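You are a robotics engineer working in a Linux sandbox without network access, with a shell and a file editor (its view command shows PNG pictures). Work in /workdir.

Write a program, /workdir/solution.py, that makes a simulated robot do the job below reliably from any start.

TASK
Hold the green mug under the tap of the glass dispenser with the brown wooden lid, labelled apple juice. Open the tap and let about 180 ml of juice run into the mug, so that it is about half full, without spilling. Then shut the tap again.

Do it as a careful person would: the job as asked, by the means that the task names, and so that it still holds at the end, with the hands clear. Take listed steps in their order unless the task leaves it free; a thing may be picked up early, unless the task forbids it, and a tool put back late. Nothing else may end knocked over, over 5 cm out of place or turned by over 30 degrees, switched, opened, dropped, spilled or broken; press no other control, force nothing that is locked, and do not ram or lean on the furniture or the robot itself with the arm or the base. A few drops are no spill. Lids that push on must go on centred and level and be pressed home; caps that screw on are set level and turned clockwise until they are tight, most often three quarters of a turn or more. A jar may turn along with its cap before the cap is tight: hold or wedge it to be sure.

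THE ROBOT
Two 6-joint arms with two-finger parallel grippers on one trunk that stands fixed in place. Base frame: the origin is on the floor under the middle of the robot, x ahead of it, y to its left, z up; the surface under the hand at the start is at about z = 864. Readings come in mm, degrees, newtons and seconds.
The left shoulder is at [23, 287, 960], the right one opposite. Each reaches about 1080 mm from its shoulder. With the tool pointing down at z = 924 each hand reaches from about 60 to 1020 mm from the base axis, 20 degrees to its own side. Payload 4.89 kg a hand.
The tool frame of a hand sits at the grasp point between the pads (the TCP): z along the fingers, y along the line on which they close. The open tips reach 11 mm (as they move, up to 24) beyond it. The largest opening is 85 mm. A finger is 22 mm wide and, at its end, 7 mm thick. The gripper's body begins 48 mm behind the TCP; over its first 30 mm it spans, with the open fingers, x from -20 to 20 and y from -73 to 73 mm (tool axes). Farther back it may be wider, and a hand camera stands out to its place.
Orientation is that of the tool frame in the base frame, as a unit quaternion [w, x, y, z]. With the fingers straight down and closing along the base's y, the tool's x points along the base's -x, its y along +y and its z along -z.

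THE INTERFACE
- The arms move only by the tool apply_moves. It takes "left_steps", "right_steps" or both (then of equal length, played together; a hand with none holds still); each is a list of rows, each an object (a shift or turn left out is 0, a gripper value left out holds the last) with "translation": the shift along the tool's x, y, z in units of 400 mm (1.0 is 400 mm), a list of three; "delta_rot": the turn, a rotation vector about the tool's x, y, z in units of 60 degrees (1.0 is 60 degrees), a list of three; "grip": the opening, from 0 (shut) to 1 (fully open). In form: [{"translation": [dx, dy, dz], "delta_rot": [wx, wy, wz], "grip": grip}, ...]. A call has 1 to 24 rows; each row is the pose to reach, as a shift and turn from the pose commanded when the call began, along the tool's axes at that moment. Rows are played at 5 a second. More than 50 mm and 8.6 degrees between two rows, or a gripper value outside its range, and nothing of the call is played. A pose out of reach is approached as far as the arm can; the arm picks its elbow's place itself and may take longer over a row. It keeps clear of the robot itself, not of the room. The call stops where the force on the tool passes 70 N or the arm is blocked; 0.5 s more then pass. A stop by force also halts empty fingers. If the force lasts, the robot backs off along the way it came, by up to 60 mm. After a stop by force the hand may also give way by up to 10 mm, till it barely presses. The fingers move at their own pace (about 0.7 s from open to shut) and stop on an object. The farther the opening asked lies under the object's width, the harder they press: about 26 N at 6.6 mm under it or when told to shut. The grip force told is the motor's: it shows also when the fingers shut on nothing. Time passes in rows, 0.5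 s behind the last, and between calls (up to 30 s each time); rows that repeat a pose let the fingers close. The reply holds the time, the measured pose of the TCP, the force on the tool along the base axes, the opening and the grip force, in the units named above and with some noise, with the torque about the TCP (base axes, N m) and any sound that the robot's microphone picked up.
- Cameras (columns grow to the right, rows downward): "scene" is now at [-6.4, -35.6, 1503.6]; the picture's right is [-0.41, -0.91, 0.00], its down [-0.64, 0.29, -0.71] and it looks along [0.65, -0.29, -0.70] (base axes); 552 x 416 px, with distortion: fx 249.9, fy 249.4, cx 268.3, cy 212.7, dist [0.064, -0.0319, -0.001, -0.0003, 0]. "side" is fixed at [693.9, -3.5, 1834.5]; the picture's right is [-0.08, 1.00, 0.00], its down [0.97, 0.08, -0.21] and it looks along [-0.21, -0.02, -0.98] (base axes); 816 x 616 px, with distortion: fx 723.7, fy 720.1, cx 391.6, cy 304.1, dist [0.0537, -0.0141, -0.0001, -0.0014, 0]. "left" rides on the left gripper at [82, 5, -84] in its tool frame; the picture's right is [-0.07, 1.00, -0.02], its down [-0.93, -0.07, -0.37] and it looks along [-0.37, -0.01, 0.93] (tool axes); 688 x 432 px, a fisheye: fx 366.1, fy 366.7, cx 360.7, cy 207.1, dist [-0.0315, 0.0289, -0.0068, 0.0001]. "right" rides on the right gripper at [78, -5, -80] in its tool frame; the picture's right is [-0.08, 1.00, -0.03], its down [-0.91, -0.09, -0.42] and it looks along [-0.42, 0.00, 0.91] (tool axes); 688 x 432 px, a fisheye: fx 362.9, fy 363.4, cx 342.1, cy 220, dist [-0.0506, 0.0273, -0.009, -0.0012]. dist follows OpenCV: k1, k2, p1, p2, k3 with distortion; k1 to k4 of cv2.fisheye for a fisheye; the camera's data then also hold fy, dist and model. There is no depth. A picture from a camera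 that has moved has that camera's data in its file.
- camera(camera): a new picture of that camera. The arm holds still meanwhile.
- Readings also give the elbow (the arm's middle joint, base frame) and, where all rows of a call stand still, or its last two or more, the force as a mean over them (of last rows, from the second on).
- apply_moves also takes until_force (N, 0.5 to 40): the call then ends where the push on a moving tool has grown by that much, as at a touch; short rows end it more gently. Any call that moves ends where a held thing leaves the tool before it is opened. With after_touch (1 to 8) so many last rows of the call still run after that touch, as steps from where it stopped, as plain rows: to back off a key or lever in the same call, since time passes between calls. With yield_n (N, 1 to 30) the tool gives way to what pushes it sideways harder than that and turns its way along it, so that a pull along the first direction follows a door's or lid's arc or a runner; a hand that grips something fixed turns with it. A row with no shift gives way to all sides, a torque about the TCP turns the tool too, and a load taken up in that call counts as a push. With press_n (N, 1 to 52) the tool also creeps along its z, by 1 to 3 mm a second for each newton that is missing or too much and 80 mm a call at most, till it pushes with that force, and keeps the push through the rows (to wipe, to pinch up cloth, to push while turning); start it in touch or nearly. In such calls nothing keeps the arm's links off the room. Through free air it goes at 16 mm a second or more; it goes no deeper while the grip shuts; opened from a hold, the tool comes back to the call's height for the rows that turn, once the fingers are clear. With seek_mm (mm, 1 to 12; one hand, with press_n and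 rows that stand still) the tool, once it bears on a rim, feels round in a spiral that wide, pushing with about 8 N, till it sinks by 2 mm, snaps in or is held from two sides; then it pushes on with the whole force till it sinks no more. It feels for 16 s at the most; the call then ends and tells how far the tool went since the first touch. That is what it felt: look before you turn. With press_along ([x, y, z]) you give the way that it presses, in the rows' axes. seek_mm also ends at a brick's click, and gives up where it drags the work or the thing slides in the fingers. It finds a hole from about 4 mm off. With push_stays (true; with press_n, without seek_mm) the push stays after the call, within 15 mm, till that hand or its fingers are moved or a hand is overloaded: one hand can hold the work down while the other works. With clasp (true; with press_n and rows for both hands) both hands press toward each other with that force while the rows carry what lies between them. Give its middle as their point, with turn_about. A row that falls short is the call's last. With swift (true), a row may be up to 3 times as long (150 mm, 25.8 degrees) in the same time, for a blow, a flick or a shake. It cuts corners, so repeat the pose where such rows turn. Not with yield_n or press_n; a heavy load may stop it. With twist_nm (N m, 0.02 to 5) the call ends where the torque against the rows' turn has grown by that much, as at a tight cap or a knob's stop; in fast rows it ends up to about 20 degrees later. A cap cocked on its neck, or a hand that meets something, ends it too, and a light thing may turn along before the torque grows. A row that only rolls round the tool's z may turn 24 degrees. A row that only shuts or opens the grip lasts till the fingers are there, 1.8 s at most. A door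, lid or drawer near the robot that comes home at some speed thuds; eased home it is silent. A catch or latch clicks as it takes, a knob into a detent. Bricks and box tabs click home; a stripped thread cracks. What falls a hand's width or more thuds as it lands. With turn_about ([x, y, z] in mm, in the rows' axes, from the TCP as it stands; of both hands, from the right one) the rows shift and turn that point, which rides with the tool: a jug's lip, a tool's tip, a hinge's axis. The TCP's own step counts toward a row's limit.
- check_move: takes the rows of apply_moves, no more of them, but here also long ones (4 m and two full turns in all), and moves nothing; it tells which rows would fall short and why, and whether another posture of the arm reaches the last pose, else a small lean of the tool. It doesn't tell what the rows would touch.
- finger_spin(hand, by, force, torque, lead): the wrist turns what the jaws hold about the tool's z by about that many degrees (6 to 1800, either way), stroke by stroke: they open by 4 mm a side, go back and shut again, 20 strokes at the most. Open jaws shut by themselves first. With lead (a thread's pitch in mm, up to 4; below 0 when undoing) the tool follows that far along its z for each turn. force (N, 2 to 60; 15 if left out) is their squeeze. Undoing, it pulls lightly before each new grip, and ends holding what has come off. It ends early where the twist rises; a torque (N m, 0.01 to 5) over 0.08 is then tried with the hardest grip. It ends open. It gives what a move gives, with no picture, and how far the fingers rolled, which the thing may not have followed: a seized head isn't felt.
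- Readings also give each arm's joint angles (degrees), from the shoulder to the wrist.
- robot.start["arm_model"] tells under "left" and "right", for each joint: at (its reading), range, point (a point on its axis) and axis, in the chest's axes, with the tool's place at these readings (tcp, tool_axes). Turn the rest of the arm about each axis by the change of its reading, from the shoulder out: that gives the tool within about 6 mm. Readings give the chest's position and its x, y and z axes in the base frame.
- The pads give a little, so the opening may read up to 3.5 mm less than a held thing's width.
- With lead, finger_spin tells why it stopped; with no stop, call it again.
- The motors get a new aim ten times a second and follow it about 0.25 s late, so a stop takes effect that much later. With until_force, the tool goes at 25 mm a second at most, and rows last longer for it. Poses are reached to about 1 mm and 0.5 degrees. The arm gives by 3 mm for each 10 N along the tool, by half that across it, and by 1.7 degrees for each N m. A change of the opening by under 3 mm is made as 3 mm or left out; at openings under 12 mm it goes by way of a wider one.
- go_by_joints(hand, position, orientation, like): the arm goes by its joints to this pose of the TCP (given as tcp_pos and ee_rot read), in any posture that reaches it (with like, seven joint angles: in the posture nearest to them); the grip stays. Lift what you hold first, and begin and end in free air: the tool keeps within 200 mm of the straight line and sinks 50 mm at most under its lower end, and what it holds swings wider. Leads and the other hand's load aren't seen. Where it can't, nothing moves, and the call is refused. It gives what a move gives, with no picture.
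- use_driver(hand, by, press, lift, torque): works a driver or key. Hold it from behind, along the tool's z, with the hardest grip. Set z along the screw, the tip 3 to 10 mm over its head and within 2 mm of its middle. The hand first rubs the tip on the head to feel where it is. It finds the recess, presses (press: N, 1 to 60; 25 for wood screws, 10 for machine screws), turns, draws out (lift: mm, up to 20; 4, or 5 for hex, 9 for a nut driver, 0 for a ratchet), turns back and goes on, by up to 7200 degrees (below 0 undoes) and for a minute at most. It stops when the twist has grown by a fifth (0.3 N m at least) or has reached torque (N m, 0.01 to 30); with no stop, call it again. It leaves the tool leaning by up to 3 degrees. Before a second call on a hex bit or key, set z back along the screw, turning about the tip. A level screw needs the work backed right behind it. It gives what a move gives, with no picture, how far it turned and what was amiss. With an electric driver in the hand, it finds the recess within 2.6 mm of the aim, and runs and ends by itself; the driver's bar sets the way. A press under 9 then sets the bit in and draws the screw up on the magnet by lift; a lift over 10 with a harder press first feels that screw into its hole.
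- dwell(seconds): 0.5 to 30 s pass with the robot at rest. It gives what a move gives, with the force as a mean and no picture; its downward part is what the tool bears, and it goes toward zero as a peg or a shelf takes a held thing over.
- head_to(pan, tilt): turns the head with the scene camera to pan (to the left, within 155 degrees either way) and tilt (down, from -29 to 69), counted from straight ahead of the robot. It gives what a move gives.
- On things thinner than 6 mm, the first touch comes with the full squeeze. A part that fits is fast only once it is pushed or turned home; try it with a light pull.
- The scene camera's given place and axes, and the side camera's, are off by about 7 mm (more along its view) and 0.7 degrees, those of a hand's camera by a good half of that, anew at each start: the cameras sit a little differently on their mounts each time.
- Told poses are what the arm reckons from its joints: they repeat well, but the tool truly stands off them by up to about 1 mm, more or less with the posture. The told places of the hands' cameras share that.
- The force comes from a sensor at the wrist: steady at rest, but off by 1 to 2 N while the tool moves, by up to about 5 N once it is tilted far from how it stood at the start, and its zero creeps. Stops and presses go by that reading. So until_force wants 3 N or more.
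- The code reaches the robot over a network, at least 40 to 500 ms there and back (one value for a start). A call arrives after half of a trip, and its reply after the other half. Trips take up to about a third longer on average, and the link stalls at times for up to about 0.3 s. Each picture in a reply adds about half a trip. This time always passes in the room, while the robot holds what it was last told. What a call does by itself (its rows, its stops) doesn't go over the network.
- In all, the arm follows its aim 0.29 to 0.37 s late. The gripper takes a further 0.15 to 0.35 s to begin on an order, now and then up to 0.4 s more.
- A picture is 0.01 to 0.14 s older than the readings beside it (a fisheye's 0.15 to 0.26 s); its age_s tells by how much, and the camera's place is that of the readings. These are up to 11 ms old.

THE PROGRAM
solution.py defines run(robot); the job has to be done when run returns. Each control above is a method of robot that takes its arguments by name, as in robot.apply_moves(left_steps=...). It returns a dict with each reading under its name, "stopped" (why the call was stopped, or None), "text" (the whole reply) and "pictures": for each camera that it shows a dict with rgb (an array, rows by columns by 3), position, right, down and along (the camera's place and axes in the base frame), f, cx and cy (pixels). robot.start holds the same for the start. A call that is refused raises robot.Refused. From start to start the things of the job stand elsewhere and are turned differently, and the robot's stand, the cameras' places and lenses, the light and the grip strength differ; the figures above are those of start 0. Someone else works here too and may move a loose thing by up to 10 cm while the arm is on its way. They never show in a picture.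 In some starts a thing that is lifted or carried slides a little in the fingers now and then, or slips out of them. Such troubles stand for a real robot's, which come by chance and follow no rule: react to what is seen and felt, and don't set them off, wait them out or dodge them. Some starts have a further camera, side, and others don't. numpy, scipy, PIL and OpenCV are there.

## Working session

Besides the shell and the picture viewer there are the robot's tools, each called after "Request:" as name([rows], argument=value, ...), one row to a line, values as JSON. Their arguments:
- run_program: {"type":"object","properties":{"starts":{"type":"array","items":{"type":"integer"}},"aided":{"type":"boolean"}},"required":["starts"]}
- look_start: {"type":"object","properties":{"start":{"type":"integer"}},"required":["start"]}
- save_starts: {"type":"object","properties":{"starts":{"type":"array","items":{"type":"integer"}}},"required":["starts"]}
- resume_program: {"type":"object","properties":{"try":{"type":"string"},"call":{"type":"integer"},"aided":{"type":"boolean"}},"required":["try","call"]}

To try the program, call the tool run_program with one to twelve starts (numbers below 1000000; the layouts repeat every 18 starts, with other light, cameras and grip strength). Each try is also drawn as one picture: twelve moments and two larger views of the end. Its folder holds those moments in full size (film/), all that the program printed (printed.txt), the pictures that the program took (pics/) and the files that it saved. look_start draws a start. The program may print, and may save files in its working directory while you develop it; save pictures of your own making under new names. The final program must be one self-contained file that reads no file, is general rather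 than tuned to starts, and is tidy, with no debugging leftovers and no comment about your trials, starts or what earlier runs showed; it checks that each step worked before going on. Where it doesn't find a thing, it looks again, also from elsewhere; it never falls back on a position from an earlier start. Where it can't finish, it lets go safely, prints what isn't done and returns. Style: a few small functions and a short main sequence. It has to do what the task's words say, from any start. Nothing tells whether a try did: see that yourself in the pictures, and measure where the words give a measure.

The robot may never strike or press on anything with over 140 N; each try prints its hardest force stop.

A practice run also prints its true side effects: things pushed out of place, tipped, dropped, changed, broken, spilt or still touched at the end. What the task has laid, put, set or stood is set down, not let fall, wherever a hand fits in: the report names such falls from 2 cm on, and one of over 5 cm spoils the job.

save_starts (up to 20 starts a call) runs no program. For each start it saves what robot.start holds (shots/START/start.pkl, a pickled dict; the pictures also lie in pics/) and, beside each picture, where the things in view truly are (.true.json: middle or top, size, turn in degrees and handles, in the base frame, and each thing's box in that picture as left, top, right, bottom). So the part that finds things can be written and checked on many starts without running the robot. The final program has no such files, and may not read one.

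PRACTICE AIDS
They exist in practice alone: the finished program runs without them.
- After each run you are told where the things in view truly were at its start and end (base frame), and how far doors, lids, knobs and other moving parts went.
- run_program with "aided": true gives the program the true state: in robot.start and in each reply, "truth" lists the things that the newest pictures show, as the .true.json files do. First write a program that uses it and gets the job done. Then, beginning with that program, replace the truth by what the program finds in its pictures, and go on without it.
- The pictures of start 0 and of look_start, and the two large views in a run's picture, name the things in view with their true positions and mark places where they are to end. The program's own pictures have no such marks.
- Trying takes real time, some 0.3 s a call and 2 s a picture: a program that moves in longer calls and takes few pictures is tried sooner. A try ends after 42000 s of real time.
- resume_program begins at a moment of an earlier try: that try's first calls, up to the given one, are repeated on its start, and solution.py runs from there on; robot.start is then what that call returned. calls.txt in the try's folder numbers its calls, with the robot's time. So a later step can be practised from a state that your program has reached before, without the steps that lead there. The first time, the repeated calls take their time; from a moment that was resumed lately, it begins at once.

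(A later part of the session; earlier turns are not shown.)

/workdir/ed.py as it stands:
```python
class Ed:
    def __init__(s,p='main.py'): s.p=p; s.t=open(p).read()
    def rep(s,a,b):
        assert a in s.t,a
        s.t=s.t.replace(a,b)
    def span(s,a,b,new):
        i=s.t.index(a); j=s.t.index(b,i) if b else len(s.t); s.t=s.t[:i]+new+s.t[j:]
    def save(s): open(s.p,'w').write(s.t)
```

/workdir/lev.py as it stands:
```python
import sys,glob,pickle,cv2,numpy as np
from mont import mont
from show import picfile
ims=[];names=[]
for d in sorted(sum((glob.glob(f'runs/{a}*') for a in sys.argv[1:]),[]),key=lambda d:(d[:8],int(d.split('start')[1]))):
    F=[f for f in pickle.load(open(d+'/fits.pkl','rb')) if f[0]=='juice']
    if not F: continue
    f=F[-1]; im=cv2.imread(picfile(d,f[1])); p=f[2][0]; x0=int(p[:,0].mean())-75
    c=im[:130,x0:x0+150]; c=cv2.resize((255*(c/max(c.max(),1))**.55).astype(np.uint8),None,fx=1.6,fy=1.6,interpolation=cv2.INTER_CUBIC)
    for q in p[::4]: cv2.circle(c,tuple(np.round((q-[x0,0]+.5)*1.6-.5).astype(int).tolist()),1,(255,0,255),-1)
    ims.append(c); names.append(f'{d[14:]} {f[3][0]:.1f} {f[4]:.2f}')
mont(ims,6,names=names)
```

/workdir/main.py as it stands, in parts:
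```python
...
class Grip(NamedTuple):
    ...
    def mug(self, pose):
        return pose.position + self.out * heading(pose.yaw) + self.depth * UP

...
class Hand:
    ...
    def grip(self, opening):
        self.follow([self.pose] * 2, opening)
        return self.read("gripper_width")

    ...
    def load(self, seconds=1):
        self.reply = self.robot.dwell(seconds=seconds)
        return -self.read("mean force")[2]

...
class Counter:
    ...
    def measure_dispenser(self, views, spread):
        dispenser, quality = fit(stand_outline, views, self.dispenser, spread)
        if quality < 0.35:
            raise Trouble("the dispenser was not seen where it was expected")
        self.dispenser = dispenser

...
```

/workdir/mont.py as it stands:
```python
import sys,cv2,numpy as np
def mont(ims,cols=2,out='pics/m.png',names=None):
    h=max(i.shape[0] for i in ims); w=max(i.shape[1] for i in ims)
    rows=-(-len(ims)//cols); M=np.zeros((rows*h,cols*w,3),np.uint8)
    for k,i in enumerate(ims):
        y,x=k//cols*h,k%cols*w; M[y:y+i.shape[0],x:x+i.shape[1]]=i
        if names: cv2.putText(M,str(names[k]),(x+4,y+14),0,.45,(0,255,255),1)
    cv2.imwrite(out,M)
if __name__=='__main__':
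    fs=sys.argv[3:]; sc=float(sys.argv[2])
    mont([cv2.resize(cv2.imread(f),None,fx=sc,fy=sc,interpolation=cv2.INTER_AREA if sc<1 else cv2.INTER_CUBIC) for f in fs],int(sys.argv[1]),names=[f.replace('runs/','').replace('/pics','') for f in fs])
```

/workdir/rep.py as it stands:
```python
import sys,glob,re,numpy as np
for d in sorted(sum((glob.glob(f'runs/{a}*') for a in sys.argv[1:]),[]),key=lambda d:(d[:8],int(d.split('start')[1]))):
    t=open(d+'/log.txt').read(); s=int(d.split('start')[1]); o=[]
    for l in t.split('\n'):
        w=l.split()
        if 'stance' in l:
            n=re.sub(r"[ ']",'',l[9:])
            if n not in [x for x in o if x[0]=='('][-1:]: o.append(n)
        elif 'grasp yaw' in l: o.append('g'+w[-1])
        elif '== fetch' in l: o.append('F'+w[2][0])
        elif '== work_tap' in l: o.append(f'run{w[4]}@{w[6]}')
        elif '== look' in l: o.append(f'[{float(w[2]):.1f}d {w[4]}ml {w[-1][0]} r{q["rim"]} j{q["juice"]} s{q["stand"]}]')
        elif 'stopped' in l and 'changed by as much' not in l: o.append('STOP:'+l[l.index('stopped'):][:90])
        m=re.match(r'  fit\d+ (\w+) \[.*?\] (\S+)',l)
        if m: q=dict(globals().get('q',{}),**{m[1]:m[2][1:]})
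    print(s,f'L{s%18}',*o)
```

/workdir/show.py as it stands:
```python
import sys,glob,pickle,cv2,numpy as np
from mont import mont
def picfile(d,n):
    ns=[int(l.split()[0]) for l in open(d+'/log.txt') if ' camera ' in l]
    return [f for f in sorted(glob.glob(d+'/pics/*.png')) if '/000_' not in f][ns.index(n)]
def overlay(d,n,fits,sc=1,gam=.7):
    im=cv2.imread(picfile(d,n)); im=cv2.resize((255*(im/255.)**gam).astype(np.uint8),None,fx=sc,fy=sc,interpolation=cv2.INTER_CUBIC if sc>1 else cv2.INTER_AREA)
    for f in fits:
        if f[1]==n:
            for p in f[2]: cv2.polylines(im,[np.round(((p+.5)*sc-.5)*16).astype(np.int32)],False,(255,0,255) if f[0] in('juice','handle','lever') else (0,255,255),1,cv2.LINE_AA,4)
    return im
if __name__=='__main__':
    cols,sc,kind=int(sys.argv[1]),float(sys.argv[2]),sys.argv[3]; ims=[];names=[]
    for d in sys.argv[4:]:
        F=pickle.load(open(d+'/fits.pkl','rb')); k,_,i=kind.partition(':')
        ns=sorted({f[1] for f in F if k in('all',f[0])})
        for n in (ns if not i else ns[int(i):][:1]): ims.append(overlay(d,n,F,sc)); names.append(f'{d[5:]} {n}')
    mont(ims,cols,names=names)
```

Request:
run_program(starts=[243,52,190,227,250,236], aided=true)

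```text
start 243: the program ran to its end; ended at 148 s after 71 calls; force stops 0; side effects: none; picture: runs/026_start243/film.png
truly, at the start (base frame, mm): mug middle [450.0, -17.0, 910.0], turned 19.0 degrees; water filter tap middle [620.0, 344.0, 1071.0], turned to 0.0 degrees (shut 0.0, open 60.0); filter upper tank middle [721.0, 300.0, 1195.0], turned -114.0 degrees; juice glass middle [470.0, 157.0, 914.0], turned 132.0 degrees; juice dispenser tap middle [679.0, 9.0, 1071.0], turned to 0.0 degrees (shut 0.0, open 60.0); juice glass middle [476.0, 277.0, 914.0], turned -148.0 degrees; water filter middle [696.0, 311.0, 1003.0], turned -114.0 degrees; water jug middle [486.0, 426.0, 949.0], turned -139.0 degrees; juice dispenser lid middle [758.0, -59.0, 1236.0], turned -131.0 degrees; mini cherry jam middle [509.0, -243.0, 889.0], turned -75.0 degrees; mini cherry jam middle [560.0, -245.0, 889.0], turned -74.0 degrees; juice dispenser middle [738.0, -42.0, 1043.0], turned -131.0 degrees; mini apricot jam middle [506.0, -315.0, 889.0], turned -91.0 degrees
truly, at the end (base frame, mm): mug middle [660.0, 17.0, 910.0], turned -5.0 degrees; water filter tap middle [620.0, 344.0, 1071.0], turned to 0.0 degrees (shut 0.0, open 60.0); filter upper tank middle [721.0, 300.0, 1195.0], turned -114.0 degrees; water jug middle [486.0, 426.0, 949.0], turned -139.0 degrees; juice glass middle [476.0, 277.0, 914.0], turned -148.0 degrees; water filter middle [696.0, 311.0, 1003.0], turned -114.0 degrees; granola dispenser lid middle [823.0, -385.0, 1366.0], turned -89.0 degrees; mini apricot jam middle [506.0, -315.0, 889.0], turned -91.0 degrees
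truly, parts that move: water filter tap turns from 0 (shut) to 60 (open) degrees: 0 at the start, 0 to 0 on the way, 0 at the end; juice dispenser tap turns from 0 (shut) to 60 (open) degrees: 0 at the start, 0 to 24.9 on the way, 0 at the end; maple syrup pump slides from 0 (shut) to 13 (open) mm: -0 at the start, -0 to -0 on the way, -0 at the end; granola dispenser crank turns from 0 (shut) to 360 (open) degrees: 0 at the start, 0 to 0 on the way, 0 at the end; buffet top drawer slides from 0 (shut) to 380 (open) mm: 0 at the start, 0 to 0 on the way, 0 at the end
Done: about 169 ml are in the mug, the tap is shut.

start 52: the program ran to its end; ended at 430 s after 213 calls; force stops 0; side effects: none; picture: runs/026_start52/film.png
truly, at the start (base frame, mm): mug middle [908.0, -24.0, 899.0], turned -141.0 degrees
truly, at the end (base frame, mm): mug middle [984.0, 166.0, 899.0], turned -89.0 degrees; water jug middle [586.0, 363.0, 938.0], turned -99.0 degrees
truly, parts that move: water filter tap turns from 0 (shut) to 60 (open) degrees: 0 at the start, 0 to 0 on the way, 0 at the end; juice dispenser tap turns from 0 (shut) to 60 (open) degrees: 0 at the start, 0 to 25.4 on the way, 0 at the end; maple syrup pump slides from 0 (shut) to 13 (open) mm: -0 at the start, -0 to -0 on the way, -0 at the end; buffet top drawer slides from 0 (shut) to 380 (open) mm: 0 at the start, 0 to 0 on the way, 0 at the end
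Done: about 185 ml are in the mug, the tap is shut.

start 190: the program ran to its end; ended at 203 s after 120 calls; force stops 0; side effects: none; picture: runs/026_start190/film.png
truly, at the start (base frame, mm): mug middle [448.0, 150.0, 913.0], turned 63.0 degrees; water filter tap middle [599.0, 509.0, 1075.0], turned to 0.0 degrees (shut 0.0, open 60.0); filter upper tank middle [668.0, 595.0, 1198.0], turned -39.0 degrees; mini apricot jam middle [474.0, -67.0, 894.0], turned -79.0 degrees; water filter middle [651.0, 573.0, 1007.0], turned -39.0 degrees; mini apricot jam middle [523.0, -58.0, 894.0], turned -96.0 degrees; mini cherry jam middle [461.0, 4.0, 894.0], turned -62.0 degrees; mini honey middle [486.0, -135.0, 894.0], turned -54.0 degrees; mini cherry jam middle [511.0, 13.0, 894.0], turned -62.0 degrees; mini honey middle [537.0, -126.0, 894.0], turned -92.0 degrees; granola dispenser crank middle [758.0, -126.0, 1061.0], turned to 0.0 degrees (shut 0.0, open 360.0); juice dispenser lid middle [733.0, 248.0, 1239.0], turned -23.0 degrees; jam tray middle [517.0, -94.0, 877.0], turned -79.0 degrees; mini plum jam middle [501.0, -204.0, 894.0], turned -78.0 degrees; juice dispenser tap middle [692.0, 151.0, 1075.0], turned to 0.0 degrees (shut 0.0, open 60.0); mini plum jam middle [552.0, -195.0, 894.0], turned -66.0 degrees
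truly, at the end (base frame, mm): mug middle [679.0, 134.0, 913.0], turned 64.0 degrees; juice dispenser lid middle [733.0, 244.0, 1239.0], turned -23.0 degrees; water filter tap middle [599.0, 509.0, 1075.0], turned to 0.0 degrees (shut 0.0, open 60.0); juice glass middle [421.0, 371.0, 917.0], turned -168.0 degrees; filter upper tank middle [668.0, 595.0, 1198.0], turned -39.0 degrees; juice dispenser tap middle [693.0, 149.0, 1075.0], turned to 0.0 degrees (shut 0.0, open 60.0); juice dispenser middle [723.0, 221.0, 1047.0], turned -23.0 degrees; juice glass middle [401.0, 478.0, 917.0], turned 132.0 degrees
truly, parts that move: water filter tap turns from 0 (shut) to 60 (open) degrees: 0 at the start, 0 to 0 on the way, 0 at the end; granola dispenser crank turns from 0 (shut) to 360 (open) degrees: 0 at the start, 0 to 0 on the way, 0 at the end; juice dispenser tap turns from 0 (shut) to 60 (open) degrees: 0 at the start, 0 to 17.4 on the way, 0 at the end; maple syrup pump slides from 0 (shut) to 13 (open) mm: -0 at the start, -0 to -0 on the way, -0 at the end; buffet top drawer slides from 0 (shut) to 380 (open) mm: 0 at the start, 0 to 0 on the way, 0 at the end
Done: about 179 ml are in the mug, the tap is shut.

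start 227: the program ran to its end; ended at 261 s after 117 calls; force stops 0; side effects: none; picture: runs/026_start227/film.png
truly, at the start (base frame, mm): mug middle [867.0, 123.0, 904.0], turned 131.0 degrees
truly, at the end (base frame, mm): mug middle [909.0, -120.0, 904.0], turned 122.0 degrees
truly, parts that move: juice dispenser tap turns from 0 (shut) to 60 (open) degrees: 0 at the start, 0 to 23.3 on the way, 0 at the end; granola dispenser crank turns from 0 (shut) to 360 (open) degrees: 0 at the start, 0 to 0 on the way, 0 at the end; maple syrup pump slides from 0 (shut) to 13 (open) mm: -0 at the start, -0 to -0 on the way, -0 at the end; water filter tap turns from 0 (shut) to 60 (open) degrees: 0 at the start, 0 to 0 on the way, 0 at the end; buffet top drawer slides from 0 (shut) to 380 (open) mm: 0 at the start, 0 to 0 on the way, 0 at the end
Done: about 183 ml are in the mug, the tap is shut.

start 250: the program ran to its end; ended at 170 s after 87 calls; force stops 0; side effects: none; picture: runs/026_start250/film.png
truly, at the start (base frame, mm): mug middle [908.0, -24.0, 899.0], turned -141.0 degrees; water jug middle [586.0, 363.0, 938.0], turned -99.0 degrees; juice glass middle [689.0, 146.0, 903.0], turned -168.0 degrees
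truly, at the end (base frame, mm): mug middle [984.0, 168.0, 899.0], turned -88.0 degrees; water jug middle [586.0, 363.0, 938.0], turned -99.0 degrees
truly, parts that move: water filter tap turns from 0 (shut) to 60 (open) degrees: 0 at the start, 0 to 0 on the way, 0 at the end; juice dispenser tap turns from 0 (shut) to 60 (open) degrees: 0 at the start, 0 to 24.4 on the way, 0 at the end; maple syrup pump slides from 0 (shut) to 13 (open) mm: -0 at the start, -0 to -0 on the way, -0 at the end; buffet top drawer slides from 0 (shut) to 380 (open) mm: 0 at the start, 0 to 0 on the way, 0 at the end
Done: about 168 ml are in the mug, the tap is shut.

start 236: the program ran to its end; ended at 164 s after 87 calls; force stops 0; side effects: none; picture: runs/026_start236/film.png
truly, at the start (base frame, mm): mug middle [475.0, -92.0, 898.0], turned -21.0 degrees; water filter tap middle [536.0, 234.0, 1059.0], turned to 0.0 degrees (shut 0.0, open 60.0); filter upper tank middle [645.0, 240.0, 1183.0], turned -87.0 degrees; juice dispenser tap middle [579.0, -46.0, 1059.0], turned to 0.0 degrees (shut 0.0, open 60.0); juice dispenser lid middle [684.0, -42.0, 1224.0], turned -88.0 degrees; granola dispenser lid middle [742.0, -392.0, 1354.0], turned -90.0 degrees; granola dispenser crank middle [667.0, -392.0, 1046.0], turned to 0.0 degrees (shut 0.0, open 360.0); water filter middle [618.0, 238.0, 992.0], turned -87.0 degrees; juice glass middle [377.0, 185.0, 902.0], turned -140.0 degrees; juice dispenser middle [657.0, -43.0, 1032.0], turned -88.0 degrees; mini apricot jam middle [412.0, -289.0, 877.0], turned -103.0 degrees; mini cherry jam middle [428.0, -219.0, 877.0], turned -86.0 degrees; mini apricot jam middle [460.0, -301.0, 877.0], turned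 -120.0 degrees; mini honey middle [394.0, -355.0, 877.0], turned -78.0 degrees; mini cherry jam middle [478.0, -231.0, 877.0], turned -86.0 degrees; mini honey middle [444.0, -369.0, 877.0], turned -116.0 degrees
truly, at the end (base frame, mm): mug middle [559.0, -53.0, 898.0], turned 41.0 degrees; water filter tap middle [536.0, 234.0, 1059.0], turned to 0.0 degrees (shut 0.0, open 60.0); filter upper tank middle [645.0, 240.0, 1183.0], turned -87.0 degrees; granola dispenser lid middle [742.0, -392.0, 1354.0], turned -90.0 degrees; water filter middle [618.0, 238.0, 992.0], turned -87.0 degrees; granola dispenser crank middle [667.0, -392.0, 1046.0], turned to 0.0 degrees (shut 0.0, open 360.0); water jug middle [407.0, 420.0, 937.0], turned -140.0 degrees; juice dispenser lid middle [684.0, -42.0, 1224.0], turned -88.0 degrees; juice glass middle [379.0, 291.0, 902.0], turned -124.0 degrees; juice dispenser tap middle [579.0, -46.0, 1059.0], turned to 0.0 degrees (shut 0.0, open 60.0); juice glass middle [377.0, 185.0, 902.0], turned -140.0 degrees; mini honey middle [394.0, -355.0, 877.0], turned -78.0 degrees; mini apricot jam middle [412.0, -289.0, 877.0], turned -103.0 degrees
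truly, parts that move: water filter tap turns from 0 (shut) to 60 (open) degrees: 0 at the start, 0 to 0 on the way, 0 at the end; juice dispenser tap turns from 0 (shut) to 60 (open) degrees: 0 at the start, 0 to 24 on the way, 0 at the end; granola dispenser crank turns from 0 (shut) to 360 (open) degrees: 0 at the start, 0 to 0 on the way, 0 at the end; maple syrup pump slides from 0 (shut) to 13 (open) mm: -0 at the start, -0 to -0 on the way, -0 at the end; buffet top drawer slides from 0 (shut) to 380 (open) mm: 0 at the start, 0 to 0 on the way, 0 at the end
Done: about 181 ml are in the mug, the tap is shut.
```

```bash
cd /workdir && python3 rep.py 026 && python3 lev.py 026; grep -B7 "== fetch_mug" runs/026_start52/log.txt | cut -c1-170
```

```text
52 L16 (-1,H,60,10)(1,0,55) gR8>83 gR7>81 FT gRh80 FT [0.6d 0ml T r.80 j.70 s.61] run71@- [1.2d 67ml F r.78 j.81 s.61] gRh57 FT [0.4d 79ml T r.79 j.71 s.61] run100@- [0.9d 84ml F r.78 j.86 s.62] gRh56 FT [0.7d 89ml T r.79 j.83 s.61] run109@- [0.2d 109ml F r.80 j.87 s.61] gRh57 FT [-0.3d 110ml T r.80 j.81 s.61] run130@- [0.7d 131ml F r.78 j.88 s.62] gRh57 FT [0.1d 132ml T r.78 j.89 s.61] run181@- [0.6d 185ml T r.79 j.87 s.61]
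190 L10 (1,B,-40,18)(-1,0,60) gL49 gL32 FF gL32 FT [0.9d 0ml T r.39 j.51 s.61] run106@- [1.5d 85ml T r.39 j.66 s.61] [1.7d 81ml T r.39 j.71 s.62] run152@- [2.1d 146ml T r.42 j.74 s.60] [2.6d 145ml T r.40 j.81 s.60] run179@- [2.4d 179ml T r.42 j.72 s.61]
227 L11 (1,B,-40,18)(-1,0,60) gL-58 gL-61 FF gL-58 gL-78 FF gL-42 FT [-0.3d 0ml T r.50 j.50 s.56] run148@- [-0.5d 160ml T r.49 j.62 s.56] [-0.2d 157ml T r.49 j.65 s.55] run177@- [0.1d 183ml T r.49 j.68 s.56]
236 L2 (1,B,-40,18)(-1,0,60) gL-31 (-1,B,40,18)(1,0,60) gR92 gR-21 FT [0.5d 0ml T r.51 j.44 s.57] run161@- [0.1d 162ml T r.44 j.89 s.57] [0.6d 164ml T r.43 j.90 s.57] run182@- [0.3d 181ml T r.44 j.90 s.56]
243 L9 (-1,B,40,18)(1,0,60) gR-3 gR-5 gR23 FT [0.8d 0ml T r.47 j.49 s.61] run166@- [0.8d 169ml T r.48 j.83 s.60]
250 L16 (-1,H,50,10)(1,0,55) gL5>-61 (-1,H,60,10)(1,10,55) gR7>77 FT gRh76 FT [0.7d 0ml T r.79 j.45 s.65] run172@- [0.6d 168ml T r.79 j.90 s.64]
23 49.0 R 8 5 [922.0, -18.3, 924.5] F [-2.8, 2.1, 0.0] w 85.2 0.0  
24 51.2 R 2  [921.9, -18.4, 924.4] F [-3.0, 2.1, -0.2] w 80.0 45.9  
25 52.6 R 3  [921.6, -18.6, 939.0] F [-2.5, 2.2, -3.3] w 80.0 45.6  
26 58.7 R 10 6 [920.8, 81.7, 937.0] F [0.3, 0.1, -2.8] w 80.0 46.2  
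27 60.6 R 5 5 [921.0, 81.3, 931.4] F [-0.7, -0.4, -2.0] w 80.0 46.1  
28 61.7 R 1  [921.3, 81.5, 937.0] F [-0.2, 0.1, -2.3] w 80.0 45.6  
29 63.4 dwell [0.69, 0.43, 0.16] [-0.42, -0.1, -2.5]
== fetch_mug True amount 0 flow - placed False
--
41 87.0 R 8 5 [906.9, 7.1, 907.5] F [-0.6, -0.1, 0.8] w 45.1 0.0  
42 89.1 R 2  [906.8, 7.1, 907.6] F [-1.3, -0.3, 1.5] w 10.8 36.3  
43 90.5 R 3  [906.8, 6.6, 922.1] F [0.1, 0.2, -2.5] w 10.8 35.8  
44 96.5 R 10 6 [946.3, 119.9, 920.9] F [-1.6, 0.6, 0.5] w 10.8 36.6  
45 98.5 R 5 5 [946.9, 119.9, 914.3] F [-1.4, 1.9, 1.3] w 10.8 36.9  
46 99.5 R 1  [945.9, 120.1, 919.9] F [-1.5, 1.3, -1.8] w 10.8 35.7  
47 101.3 dwell [0.85, 0.89, 0.43] [-1.24, 1.03, -1.37]
== fetch_mug True amount 0 flow - placed False
--
80 165.7 R 8 5 [946.7, 120.1, 908.2] F [-1.2, 0.4, 1.5] w 44.9 0.1  
81 167.6 R 2  [946.8, 120.0, 908.0] F [-1.4, 0.6, 1.2] w 10.8 40.5  
82 169.3 R 3  [946.3, 119.8, 922.9] F [-1.8, 0.1, -1.2] w 10.8 40.5  
83 170.4 R 1 6 [946.3, 119.5, 921.9] F [-1.4, 1.0, 0.8] w 10.8 40.6  
84 172.3 R 5 5 [946.2, 119.6, 914.9] F [-1.0, -0.1, 1.5] w 10.8 40.5  
85 173.3 R 1  [946.3, 119.8, 920.1] F [-1.2, 0.4, -2.4] w 10.8 40.5  
86 175.2 dwell [0.62, 1.17, 0.25] [-1.21, 0.29, -1.93]
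== fetch_mug True amount 67 flow - placed False
--
114 232.8 R 8 5 [945.8, 119.2, 907.5] F [-1.6, 1.1, 1.4] w 45.1 0.0  
115 234.7 R 2  [946.0, 119.4, 907.6] F [-1.8, 0.4, 1.2] w 10.8 37.1  
116 236.2 R 3  [945.9, 119.5, 922.9] F [-1.3, 0.7, -2.7] w 10.8 36.8  
117 237.3 R 1 6 [946.0, 119.2, 921.8] F [-1.8, 1.3, 0.6] w 10.8 36.3  
118 239.2 R 5 5 [946.6, 118.6, 914.8] F [-1.3, 1.1, 0.8] w 10.8 36.4  
119 240.2 R 1  [946.5, 118.8, 920.1] F [-1.1, 0.4, -1.8] w 10.8 36.5  
120 242.0 dwell [0.7, 1.06, 0.17] [-1.26, 0.24, -1.84]
== fetch_mug True amount 84 flow - placed False
--
148 299.9 R 8 5 [947.8, 119.3, 908.0] F [-2.2, 1.0, 1.2] w 44.9 0.1  
149 301.8 R 2  [947.9, 119.0, 907.3] F [-2.2, 0.4, 1.0] w 10.8 39.9  
150 303.2 R 3  [947.4, 119.5, 921.4] F [-1.4, 0.6, -2.9] w 10.8 40.2  
151 304.5 R 1 6 [947.0, 118.1, 921.3] F [-1.6, 1.1, -0.9] w 10.8 40.3  
152 306.3 R 5 5 [947.3, 118.0, 914.8] F [-1.8, 0.1, 1.0] w 10.8 40.5  
153 307.4 R 1  [947.3, 118.1, 919.8] F [-1.7, 1.1, -2.6] w 10.8 40.1  
154 309.2 dwell [0.63, 1.37, 0.19] [-1.86, 1.01, -2.32]
== fetch_mug True amount 109 flow - placed False
--
182 366.6 R 8 5 [948.8, 119.1, 907.4] F [-1.6, 0.8, 0.8] w 44.9 0.1  
183 368.5 R 2  [948.5, 118.8, 908.4] F [-1.5, 1.3, 3.4] w 10.8 39.3  
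184 370.0 R 3  [948.5, 118.7, 922.2] F [-1.8, 0.3, -4.2] w 10.8 39.0  
185 371.1 R 1 6 [947.0, 119.4, 920.2] F [-1.8, 0.4, -2.8] w 10.8 39.3  
186 373.0 R 5 5 [946.9, 119.8, 914.2] F [-1.9, 1.0, -3.1] w 10.8 39.1  
187 374.1 R 1  [946.8, 119.4, 920.0] F [-1.8, 0.6, -3.8] w 10.8 39.6  
188 375.9 dwell [0.45, 1.42, 0.04] [-1.75, 0.64, -3.83]
== fetch_mug True amount 131 flow - placed False
```

View /workdir/pics/m.png

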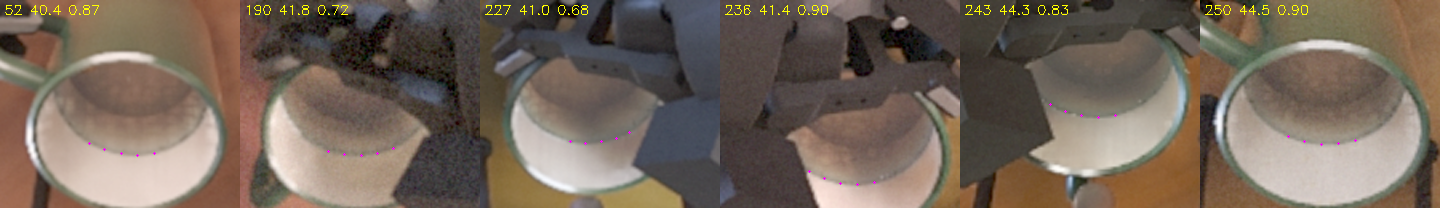

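```bash
cd /workdir && grep "dwell\|== \|TRUE mug" runs/026_start52/log.txt | sed -n 12,62p | cut -c1-110; for s in 243 236 250; do echo $s; sed -n '/== fetch_mug True/,$p' runs/026_start$s/log.txt | grep dwell | awk '{printf "%s:%s ", $2, $NF}'; echo; grep -B1 "== fetch_mug True" runs/026_start$s/log.txt | grep dwell; done
```

```text
20 43.0 dwell [1.3, 0.14, 0.17] [-2.43, 1.82, 0.11]
   TRUE mug [920.6 -18.9 944. ] -176.0 0
29 63.4 dwell [0.69, 0.43, 0.16] [-0.42, -0.1, -2.5]
== fetch_mug True amount 0 flow - placed False
35 75.5 dwell [0.86, 0.34, 0.02] [-1.61, 1.13, -0.02]
   TRUE mug [921.6  80.5 944. ] -102.0 0
38 80.6 dwell [0.78, 0.77, 0.34] [-0.22, 0.54, 0.63]
   TRUE mug [921.6  80.5 944. ] -102.0 0
47 101.3 dwell [0.85, 0.89, 0.43] [-1.24, 1.03, -1.37]
== fetch_mug True amount 0 flow - placed False
49 107.9 dwell [0.66, 0.53, -0.48] [-1.26, 0.72, -0.47]
   TRUE mug [988.8 183.1 949. ] -124.0 7
== look_at_tap 0.5625 amount 0 flow - placed True
55 118.1 dwell [-1.81, 1.28, -0.8] [-1.85, 0.93, -0.49]
56 119.3 dwell [-1.65, 1.36, -0.8] [-1.88, 0.93, -0.52]
57 120.6 dwell [-1.58, 1.33, -0.8] [-1.89, 0.86, -0.48]
58 121.9 dwell [-1.56, 1.4, -0.78] [-1.87, 0.88, -0.53]
59 123.2 dwell [-1.45, 1.4, -0.8] [-1.9, 0.81, -0.54]
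60 124.5 dwell [-1.42, 1.49, -0.79] [-1.88, 0.84, -0.53]
== work_tap None amount 71 flow - placed False
66 135.9 dwell [1.07, 0.45, 0.05] [-1.68, 0.53, -0.55]
   TRUE mug [988.8 183.1 949. ] -124.0 7
== look_at_tap 1.1875 amount 67 flow - placed False
74 154.4 dwell [1.1, 1.0, -0.08] [-1.83, 1.26, 0.68]
   TRUE mug [988.8 182.1 944. ] -124.0 0
77 159.2 dwell [0.96, 0.8, -0.06] [-1.06, 0.46, 0.85]
   TRUE mug [988.8 182.1 944. ] -124.0 0
86 175.2 dwell [0.62, 1.17, 0.25] [-1.21, 0.29, -1.93]
== fetch_mug True amount 67 flow - placed False
88 181.7 dwell [0.64, 0.71, 0.06] [-1.28, 0.81, -0.92]
   TRUE mug [988.8 183.1 950. ] -124.0 7
== look_at_tap 0.375 amount 79 flow - placed True
94 191.9 dwell [-1.39, 1.6, -0.38] [-1.46, 0.87, -0.92]
== work_tap None amount 100 flow - placed False
100 202.9 dwell [0.7, 1.09, 0.17] [-1.14, 0.74, -1.13]
   TRUE mug [988.8 183.1 950. ] -124.0 7
== look_at_tap 0.875 amount 84 flow - placed False
108 221.4 dwell [1.03, 1.22, 0.33] [-1.86, 1.18, -0.35]
   TRUE mug [987.8 181.1 944. ] -124.0 0
111 226.2 dwell [0.42, 1.04, 0.15] [-1.85, 0.84, 0.75]
   TRUE mug [987.8 181.1 944. ] -124.0 0
120 242.0 dwell [0.7, 1.06, 0.17] [-1.26, 0.24, -1.84]
== fetch_mug True amount 84 flow - placed False
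122 248.5 dwell [0.13, 0.77, -0.02] [-1.87, 0.37, -0.4]
   TRUE mug [989.8 182.1 950. ] -124.0 8
== look_at_tap 0.6875 amount 89 flow - placed True
128 258.6 dwell [-1.68, 2.73, -0.63] [-1.74, 0.93, -0.24]
== work_tap None amount 109 flow - placed False
134 270.3 dwell [0.77, 0.93, 0.0] [-1.67, 0.92, -0.47]
   TRUE mug [989.8 182.1 950. ] -124.0 8
== look_at_tap 0.1875 amount 109 flow - placed False
243
83.6:-3.09] 94.6:-3.45] 95.9:-3.57] 97.4:-3.7] 98.8:-3.82] 100.2:-3.93] 101.6:-4.04] 103.0:-4.13] 104.5:-4.22] 105.9:-4.34] 107.3:-4.4] 108.8:-4.52] 110.2:-4.63] 111.6:-4.74] 113.0:-4.8] 125.9:-5.1] 
35 78.2 dwell [-0.67, -0.86, -1.52] [-2.5, -1.07, -2.94]
236
79.4:-3.98] 90.1:-4.11] 91.3:-4.16] 92.6:-4.29] 93.9:-4.38] 95.1:-4.47] 96.4:-4.55] 97.7:-4.67] 99.0:-4.72] 100.2:-4.84] 101.5:-4.91] 102.8:-5.0] 104.1:-5.08] 105.3:-5.12] 106.6:-5.29] 107.9:-5.35] 109.1:-5.49] 121.3:-6.06] 123.4:-6.02] 144.5:-6.33] 
36 74.0 dwell [0.67, -0.26, -1.42] [0.19, 0.8, -3.98]
250
74.0:0.25] 78.7:0.48] 99.0:-1.36] 105.6:-0.63] 115.5:-1.7] 116.7:-1.81] 117.9:-1.89] 119.0:-1.96] 120.2:-2.07] 121.4:-2.16] 122.5:-2.27] 123.7:-2.35] 124.9:-2.45] 126.0:-2.53] 127.2:-2.59] 128.4:-2.69] 129.5:-2.78] 130.7:-2.85] 131.9:-2.94] 133.0:-3.04] 134.2:-3.12] 147.0:-2.86] 
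29 62.7 dwell [-0.19, -0.33, -0.31] [0.18, 1.06, -1.06]
47 99.0 dwell [-0.18, -0.31, 0.14] [0.18, 0.86, -1.36]
```

```bash
cd /workdir && python3 - <<'EOF'
from ed import Ed
e = Ed()
if "self.counter.mug, self.weight = grip.mug(hand.pose), hand.load()" in e.t:
    e.rep("        self.counter.mug, self.weight = grip.mug(hand.pose), hand.load()\n", "        self.counter.mug = grip.mug(hand.pose)\n")
    e.rep("        counter.measure_dispenser([view], [20, 20, 0.5, 6])\n", "        self.weight = self.holder.load()\n        counter.measure_dispenser([view], [20, 20, 0.5, 6])\n")
    e.rep("            self.weight = self.holder.load(0.5)\n            weights.append(self.weight)\n", "            weights.append(self.holder.load())\n")
    e.rep("    def load(self, seconds=1):\n        self.reply = self.robot.dwell(seconds=seconds)\n", "    def load(self):\n        self.reply = self.robot.dwell(seconds=0.5)\n")
    e.save()
EOF
cat main.py dev.py > solution.py; grep -n "load(" main.py; sed -n '/def fetch_mug/,$p' main.py
```

```text
486:    def load(self):
657:        self.weight = self.holder.load()
675:            weights.append(self.holder.load())
    def fetch_mug(self):
        """Take the mug and carry it; tell whether it still hangs in the fingers, clear of the counter, at the end."""
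        grasp, hand, grip = self.approach_mug(), self.holder, self.grip
        hand.grip(min(85, grip.width + 34))
        self.holding = hand.feel_to(grasp) and grip.holds(hand.grip(grip.width - 9))
        if not self.holding or not hand.follow(between(grasp, grasp.shifted(LIFT * UP), 6)):
            return False
        arrived = hand.follow(plan_way(hand.side, hand.pose, self.end, self.counter.obstacles(), grip), until_force=6)
        clear = arrived and hand.feel_to(self.end.shifted(-6 * UP), step=1.5) and hand.follow([self.end])
        self.counter.mug = grip.mug(hand.pose)
        return clear and grip.holds(hand.read("gripper_width"))

    def place_mug(self):
        """Bring the mug toward the spout. It stays held there, unless only one hand can reach that far."""
        self.release_mug()
        placed = self.fetch_mug() and self.last_carry
        if not self.holding:
            self.holder.draw_back()
        elif not placed or self.holder is self.opener:
            self.release_mug()
        self.placed = placed

    def release_mug(self):
        """Stand a held mug on the counter where it is, and draw the hand back."""
        if self.holding:
            self.holder.feel_to(self.holder.pose.shifted(-(LIFT + 8) * UP), step=1.5)
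            self.counter.mug = self.grip.mug(self.holder.pose)
            self.holder.draw_back()
        self.holding = self.placed = False

    def park(self, hand):
        hand.follow(self.way(hand, hand.parking), opening=85)

    def make_room(self):
        """Park the other hand, and give the one that handles the mug."""
        self.park(self.hands[-self.holder.side])
        return self.holder

    def let_go(self):
        self.make_room()
        self.release_mug()
        self.park(self.holder)

    def look_at_tap(self):
        """See whether the mug is under the spout and how much it holds; give the lever's angle."""
        counter = self.counter
        view = self.look_from(self.opener, before_lever(counter.dispenser, *self.pinch))
        self.weight = self.holder.load()
        counter.measure_dispenser([view], [20, 20, 0.5, 6])
        mug, quality = fit(rim_outline, [view], counter.mug, [25, 25, 0.5])
        self.placed &= quality > 0.28 and norm((mug - on_dispenser(counter.dispenser, SPOUT_OUT))[:2]) < 27
        depth, quality = scan(partial(juice_outline, mug), [view], 12, 68)
        seen = (MUG_DEPTH - depth) * ML_PER_MM
        if quality > 0.4 and 0.5 * self.amount < seen < 1.3 * FULL_FLOW * self.time_open:
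            self.amount = seen
        return scan(partial(lever_outline, counter.dispenser), [view], -15, 30)[0]

    def let_run(self, amount):
        """Wait with the tap open for the amount to run, and give the flow and how long it ran.

        The growing weight of a held mug tells the flow. If it drops or stops growing, the mug has slipped.
        """
        opened, flow = self.opener.reply["clock"] - TAP_LAG, FULL_FLOW
        times, weights = [TAP_LAG], [self.weight]
        while (rest := amount / max(flow, FULL_FLOW) - times[-1]) > 2:
            weights.append(self.holder.load())
            times.append(self.holder.reply["clock"] - opened)
            if self.holding:
                growth = np.polyfit(times[1:], weights[1:], 1)[0] * ML_PER_NEWTON if len(times) > 6 else flow
                self.placed = growth > 1.5 and weights[-1] > weights[-2] - 1
                if not self.placed:
                    return FULL_FLOW, times[-1]
                flow = growth
        time.sleep(max(rest, 0))
        return flow, times[-1] + max(rest, 0)

    def work_tap(self, amount, ajar=0):
        """Pinch the lever, let the amount run, and press the lever home."""
        hand = self.opener
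        hand.move(self.at_lever(ajar).backed(40), opening=42, step=12)
        pinched = hand.feel_to(self.at_lever(ajar)) and 13 < hand.grip(9) < 23
        self.tap_open = True
        try:
            if pinched and amount and hand.follow(between(hand.pose, self.at_lever(TAP_ANGLE))):
                flow, seconds = self.let_run(amount)
                self.amount += flow * seconds
                self.time_open += seconds
        finally:
            if pinched:
                hand.follow(between(hand.pose, self.at_lever()) + between(self.at_lever(), self.at_lever(-5), 1.5))
            hand.draw_back(opening=42, distance=70)
        if not pinched:
            raise Trouble("the tap's lever could not be taken")

    def see_tap_shut(self):
        """See that a lever that has been worked stands as it did before, and press it again if it does not."""
        for _ in range(3 if self.tap_open else 0):
            ajar = self.look_at_tap() - self.shut_angle
            self.tap_open = ajar > 2.2
            if not self.tap_open:
                break
            self.work_tap(0, ajar)
        if self.tap_open:
            raise Trouble("the tap does not shut")

    def fill_mug(self):
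        for _ in range(10):
            self.see_tap_shut()
            missing = PORTION - self.amount
            if missing < TOLERANCE:
                return
            if not self.placed:
                self.place_mug()
            if self.placed:
                self.shut_angle = max(0, self.look_at_tap())
            if self.placed:
                self.work_tap(missing)
        raise Trouble("the mug did not get its portion")

    def shortcomings(self):
        """What is not as the task asks."""
        if not self.amount:
            yield "no juice is in the mug"
        else:
            if abs(self.amount - PORTION) > 2 * TOLERANCE:
                yield f"the mug holds about {self.amount:.0f} ml"
            if self.last_carry and self.holder is self.opener:
                yield "the mug stood under the tap instead of being held, as only one hand reaches there"
            if not any(fit(mug_outline, [view], self.counter.mug, 30)[1] > 0.45 for view in self.head_views()):
                yield "the mug was not seen standing at the end"
        if self.tap_open:
            yield "the tap was not seen shut"


def run(robot):
    job = Job(robot)
    for hand in job.hands.values():
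        hand.rise()
    for _ in range(3):
        try:
            job.survey()
            job.inspect_dispenser()
            job.fill_mug()
            break
        except (Trouble, robot.Refused) as trouble:
            print(f"Setback: {trouble}.")
        finally:
            job.let_go()
    undone = "; ".join(job.shortcomings())
    print(f"Not done: {undone}." if undone else f"Done: about {job.amount:.0f} ml are in the mug, the tap is shut.")
```

```bash
cd /workdir && cp main.py solution.py && awk 'length > 120 {print FILENAME": "FNR}' solution.py; python3 -m pyflakes solution.py 2>&1 | head; wc -l solution.py; ls runs | sed 's/.*start//' | sort -n | uniq | tr '\n' ' '
```

```text
python3.13: No module named pyflakes
759 solution.py
0 1 2 3 4 5 6 7 8 9 10 11 12 13 14 15 16 17 26 31 34 44 49 52 70 88 106 124 180 183 184 186 187 188 190 192 194 195 196 197 201 202 203 204 209 214 219 227 232 235 236 243 247 250 
```

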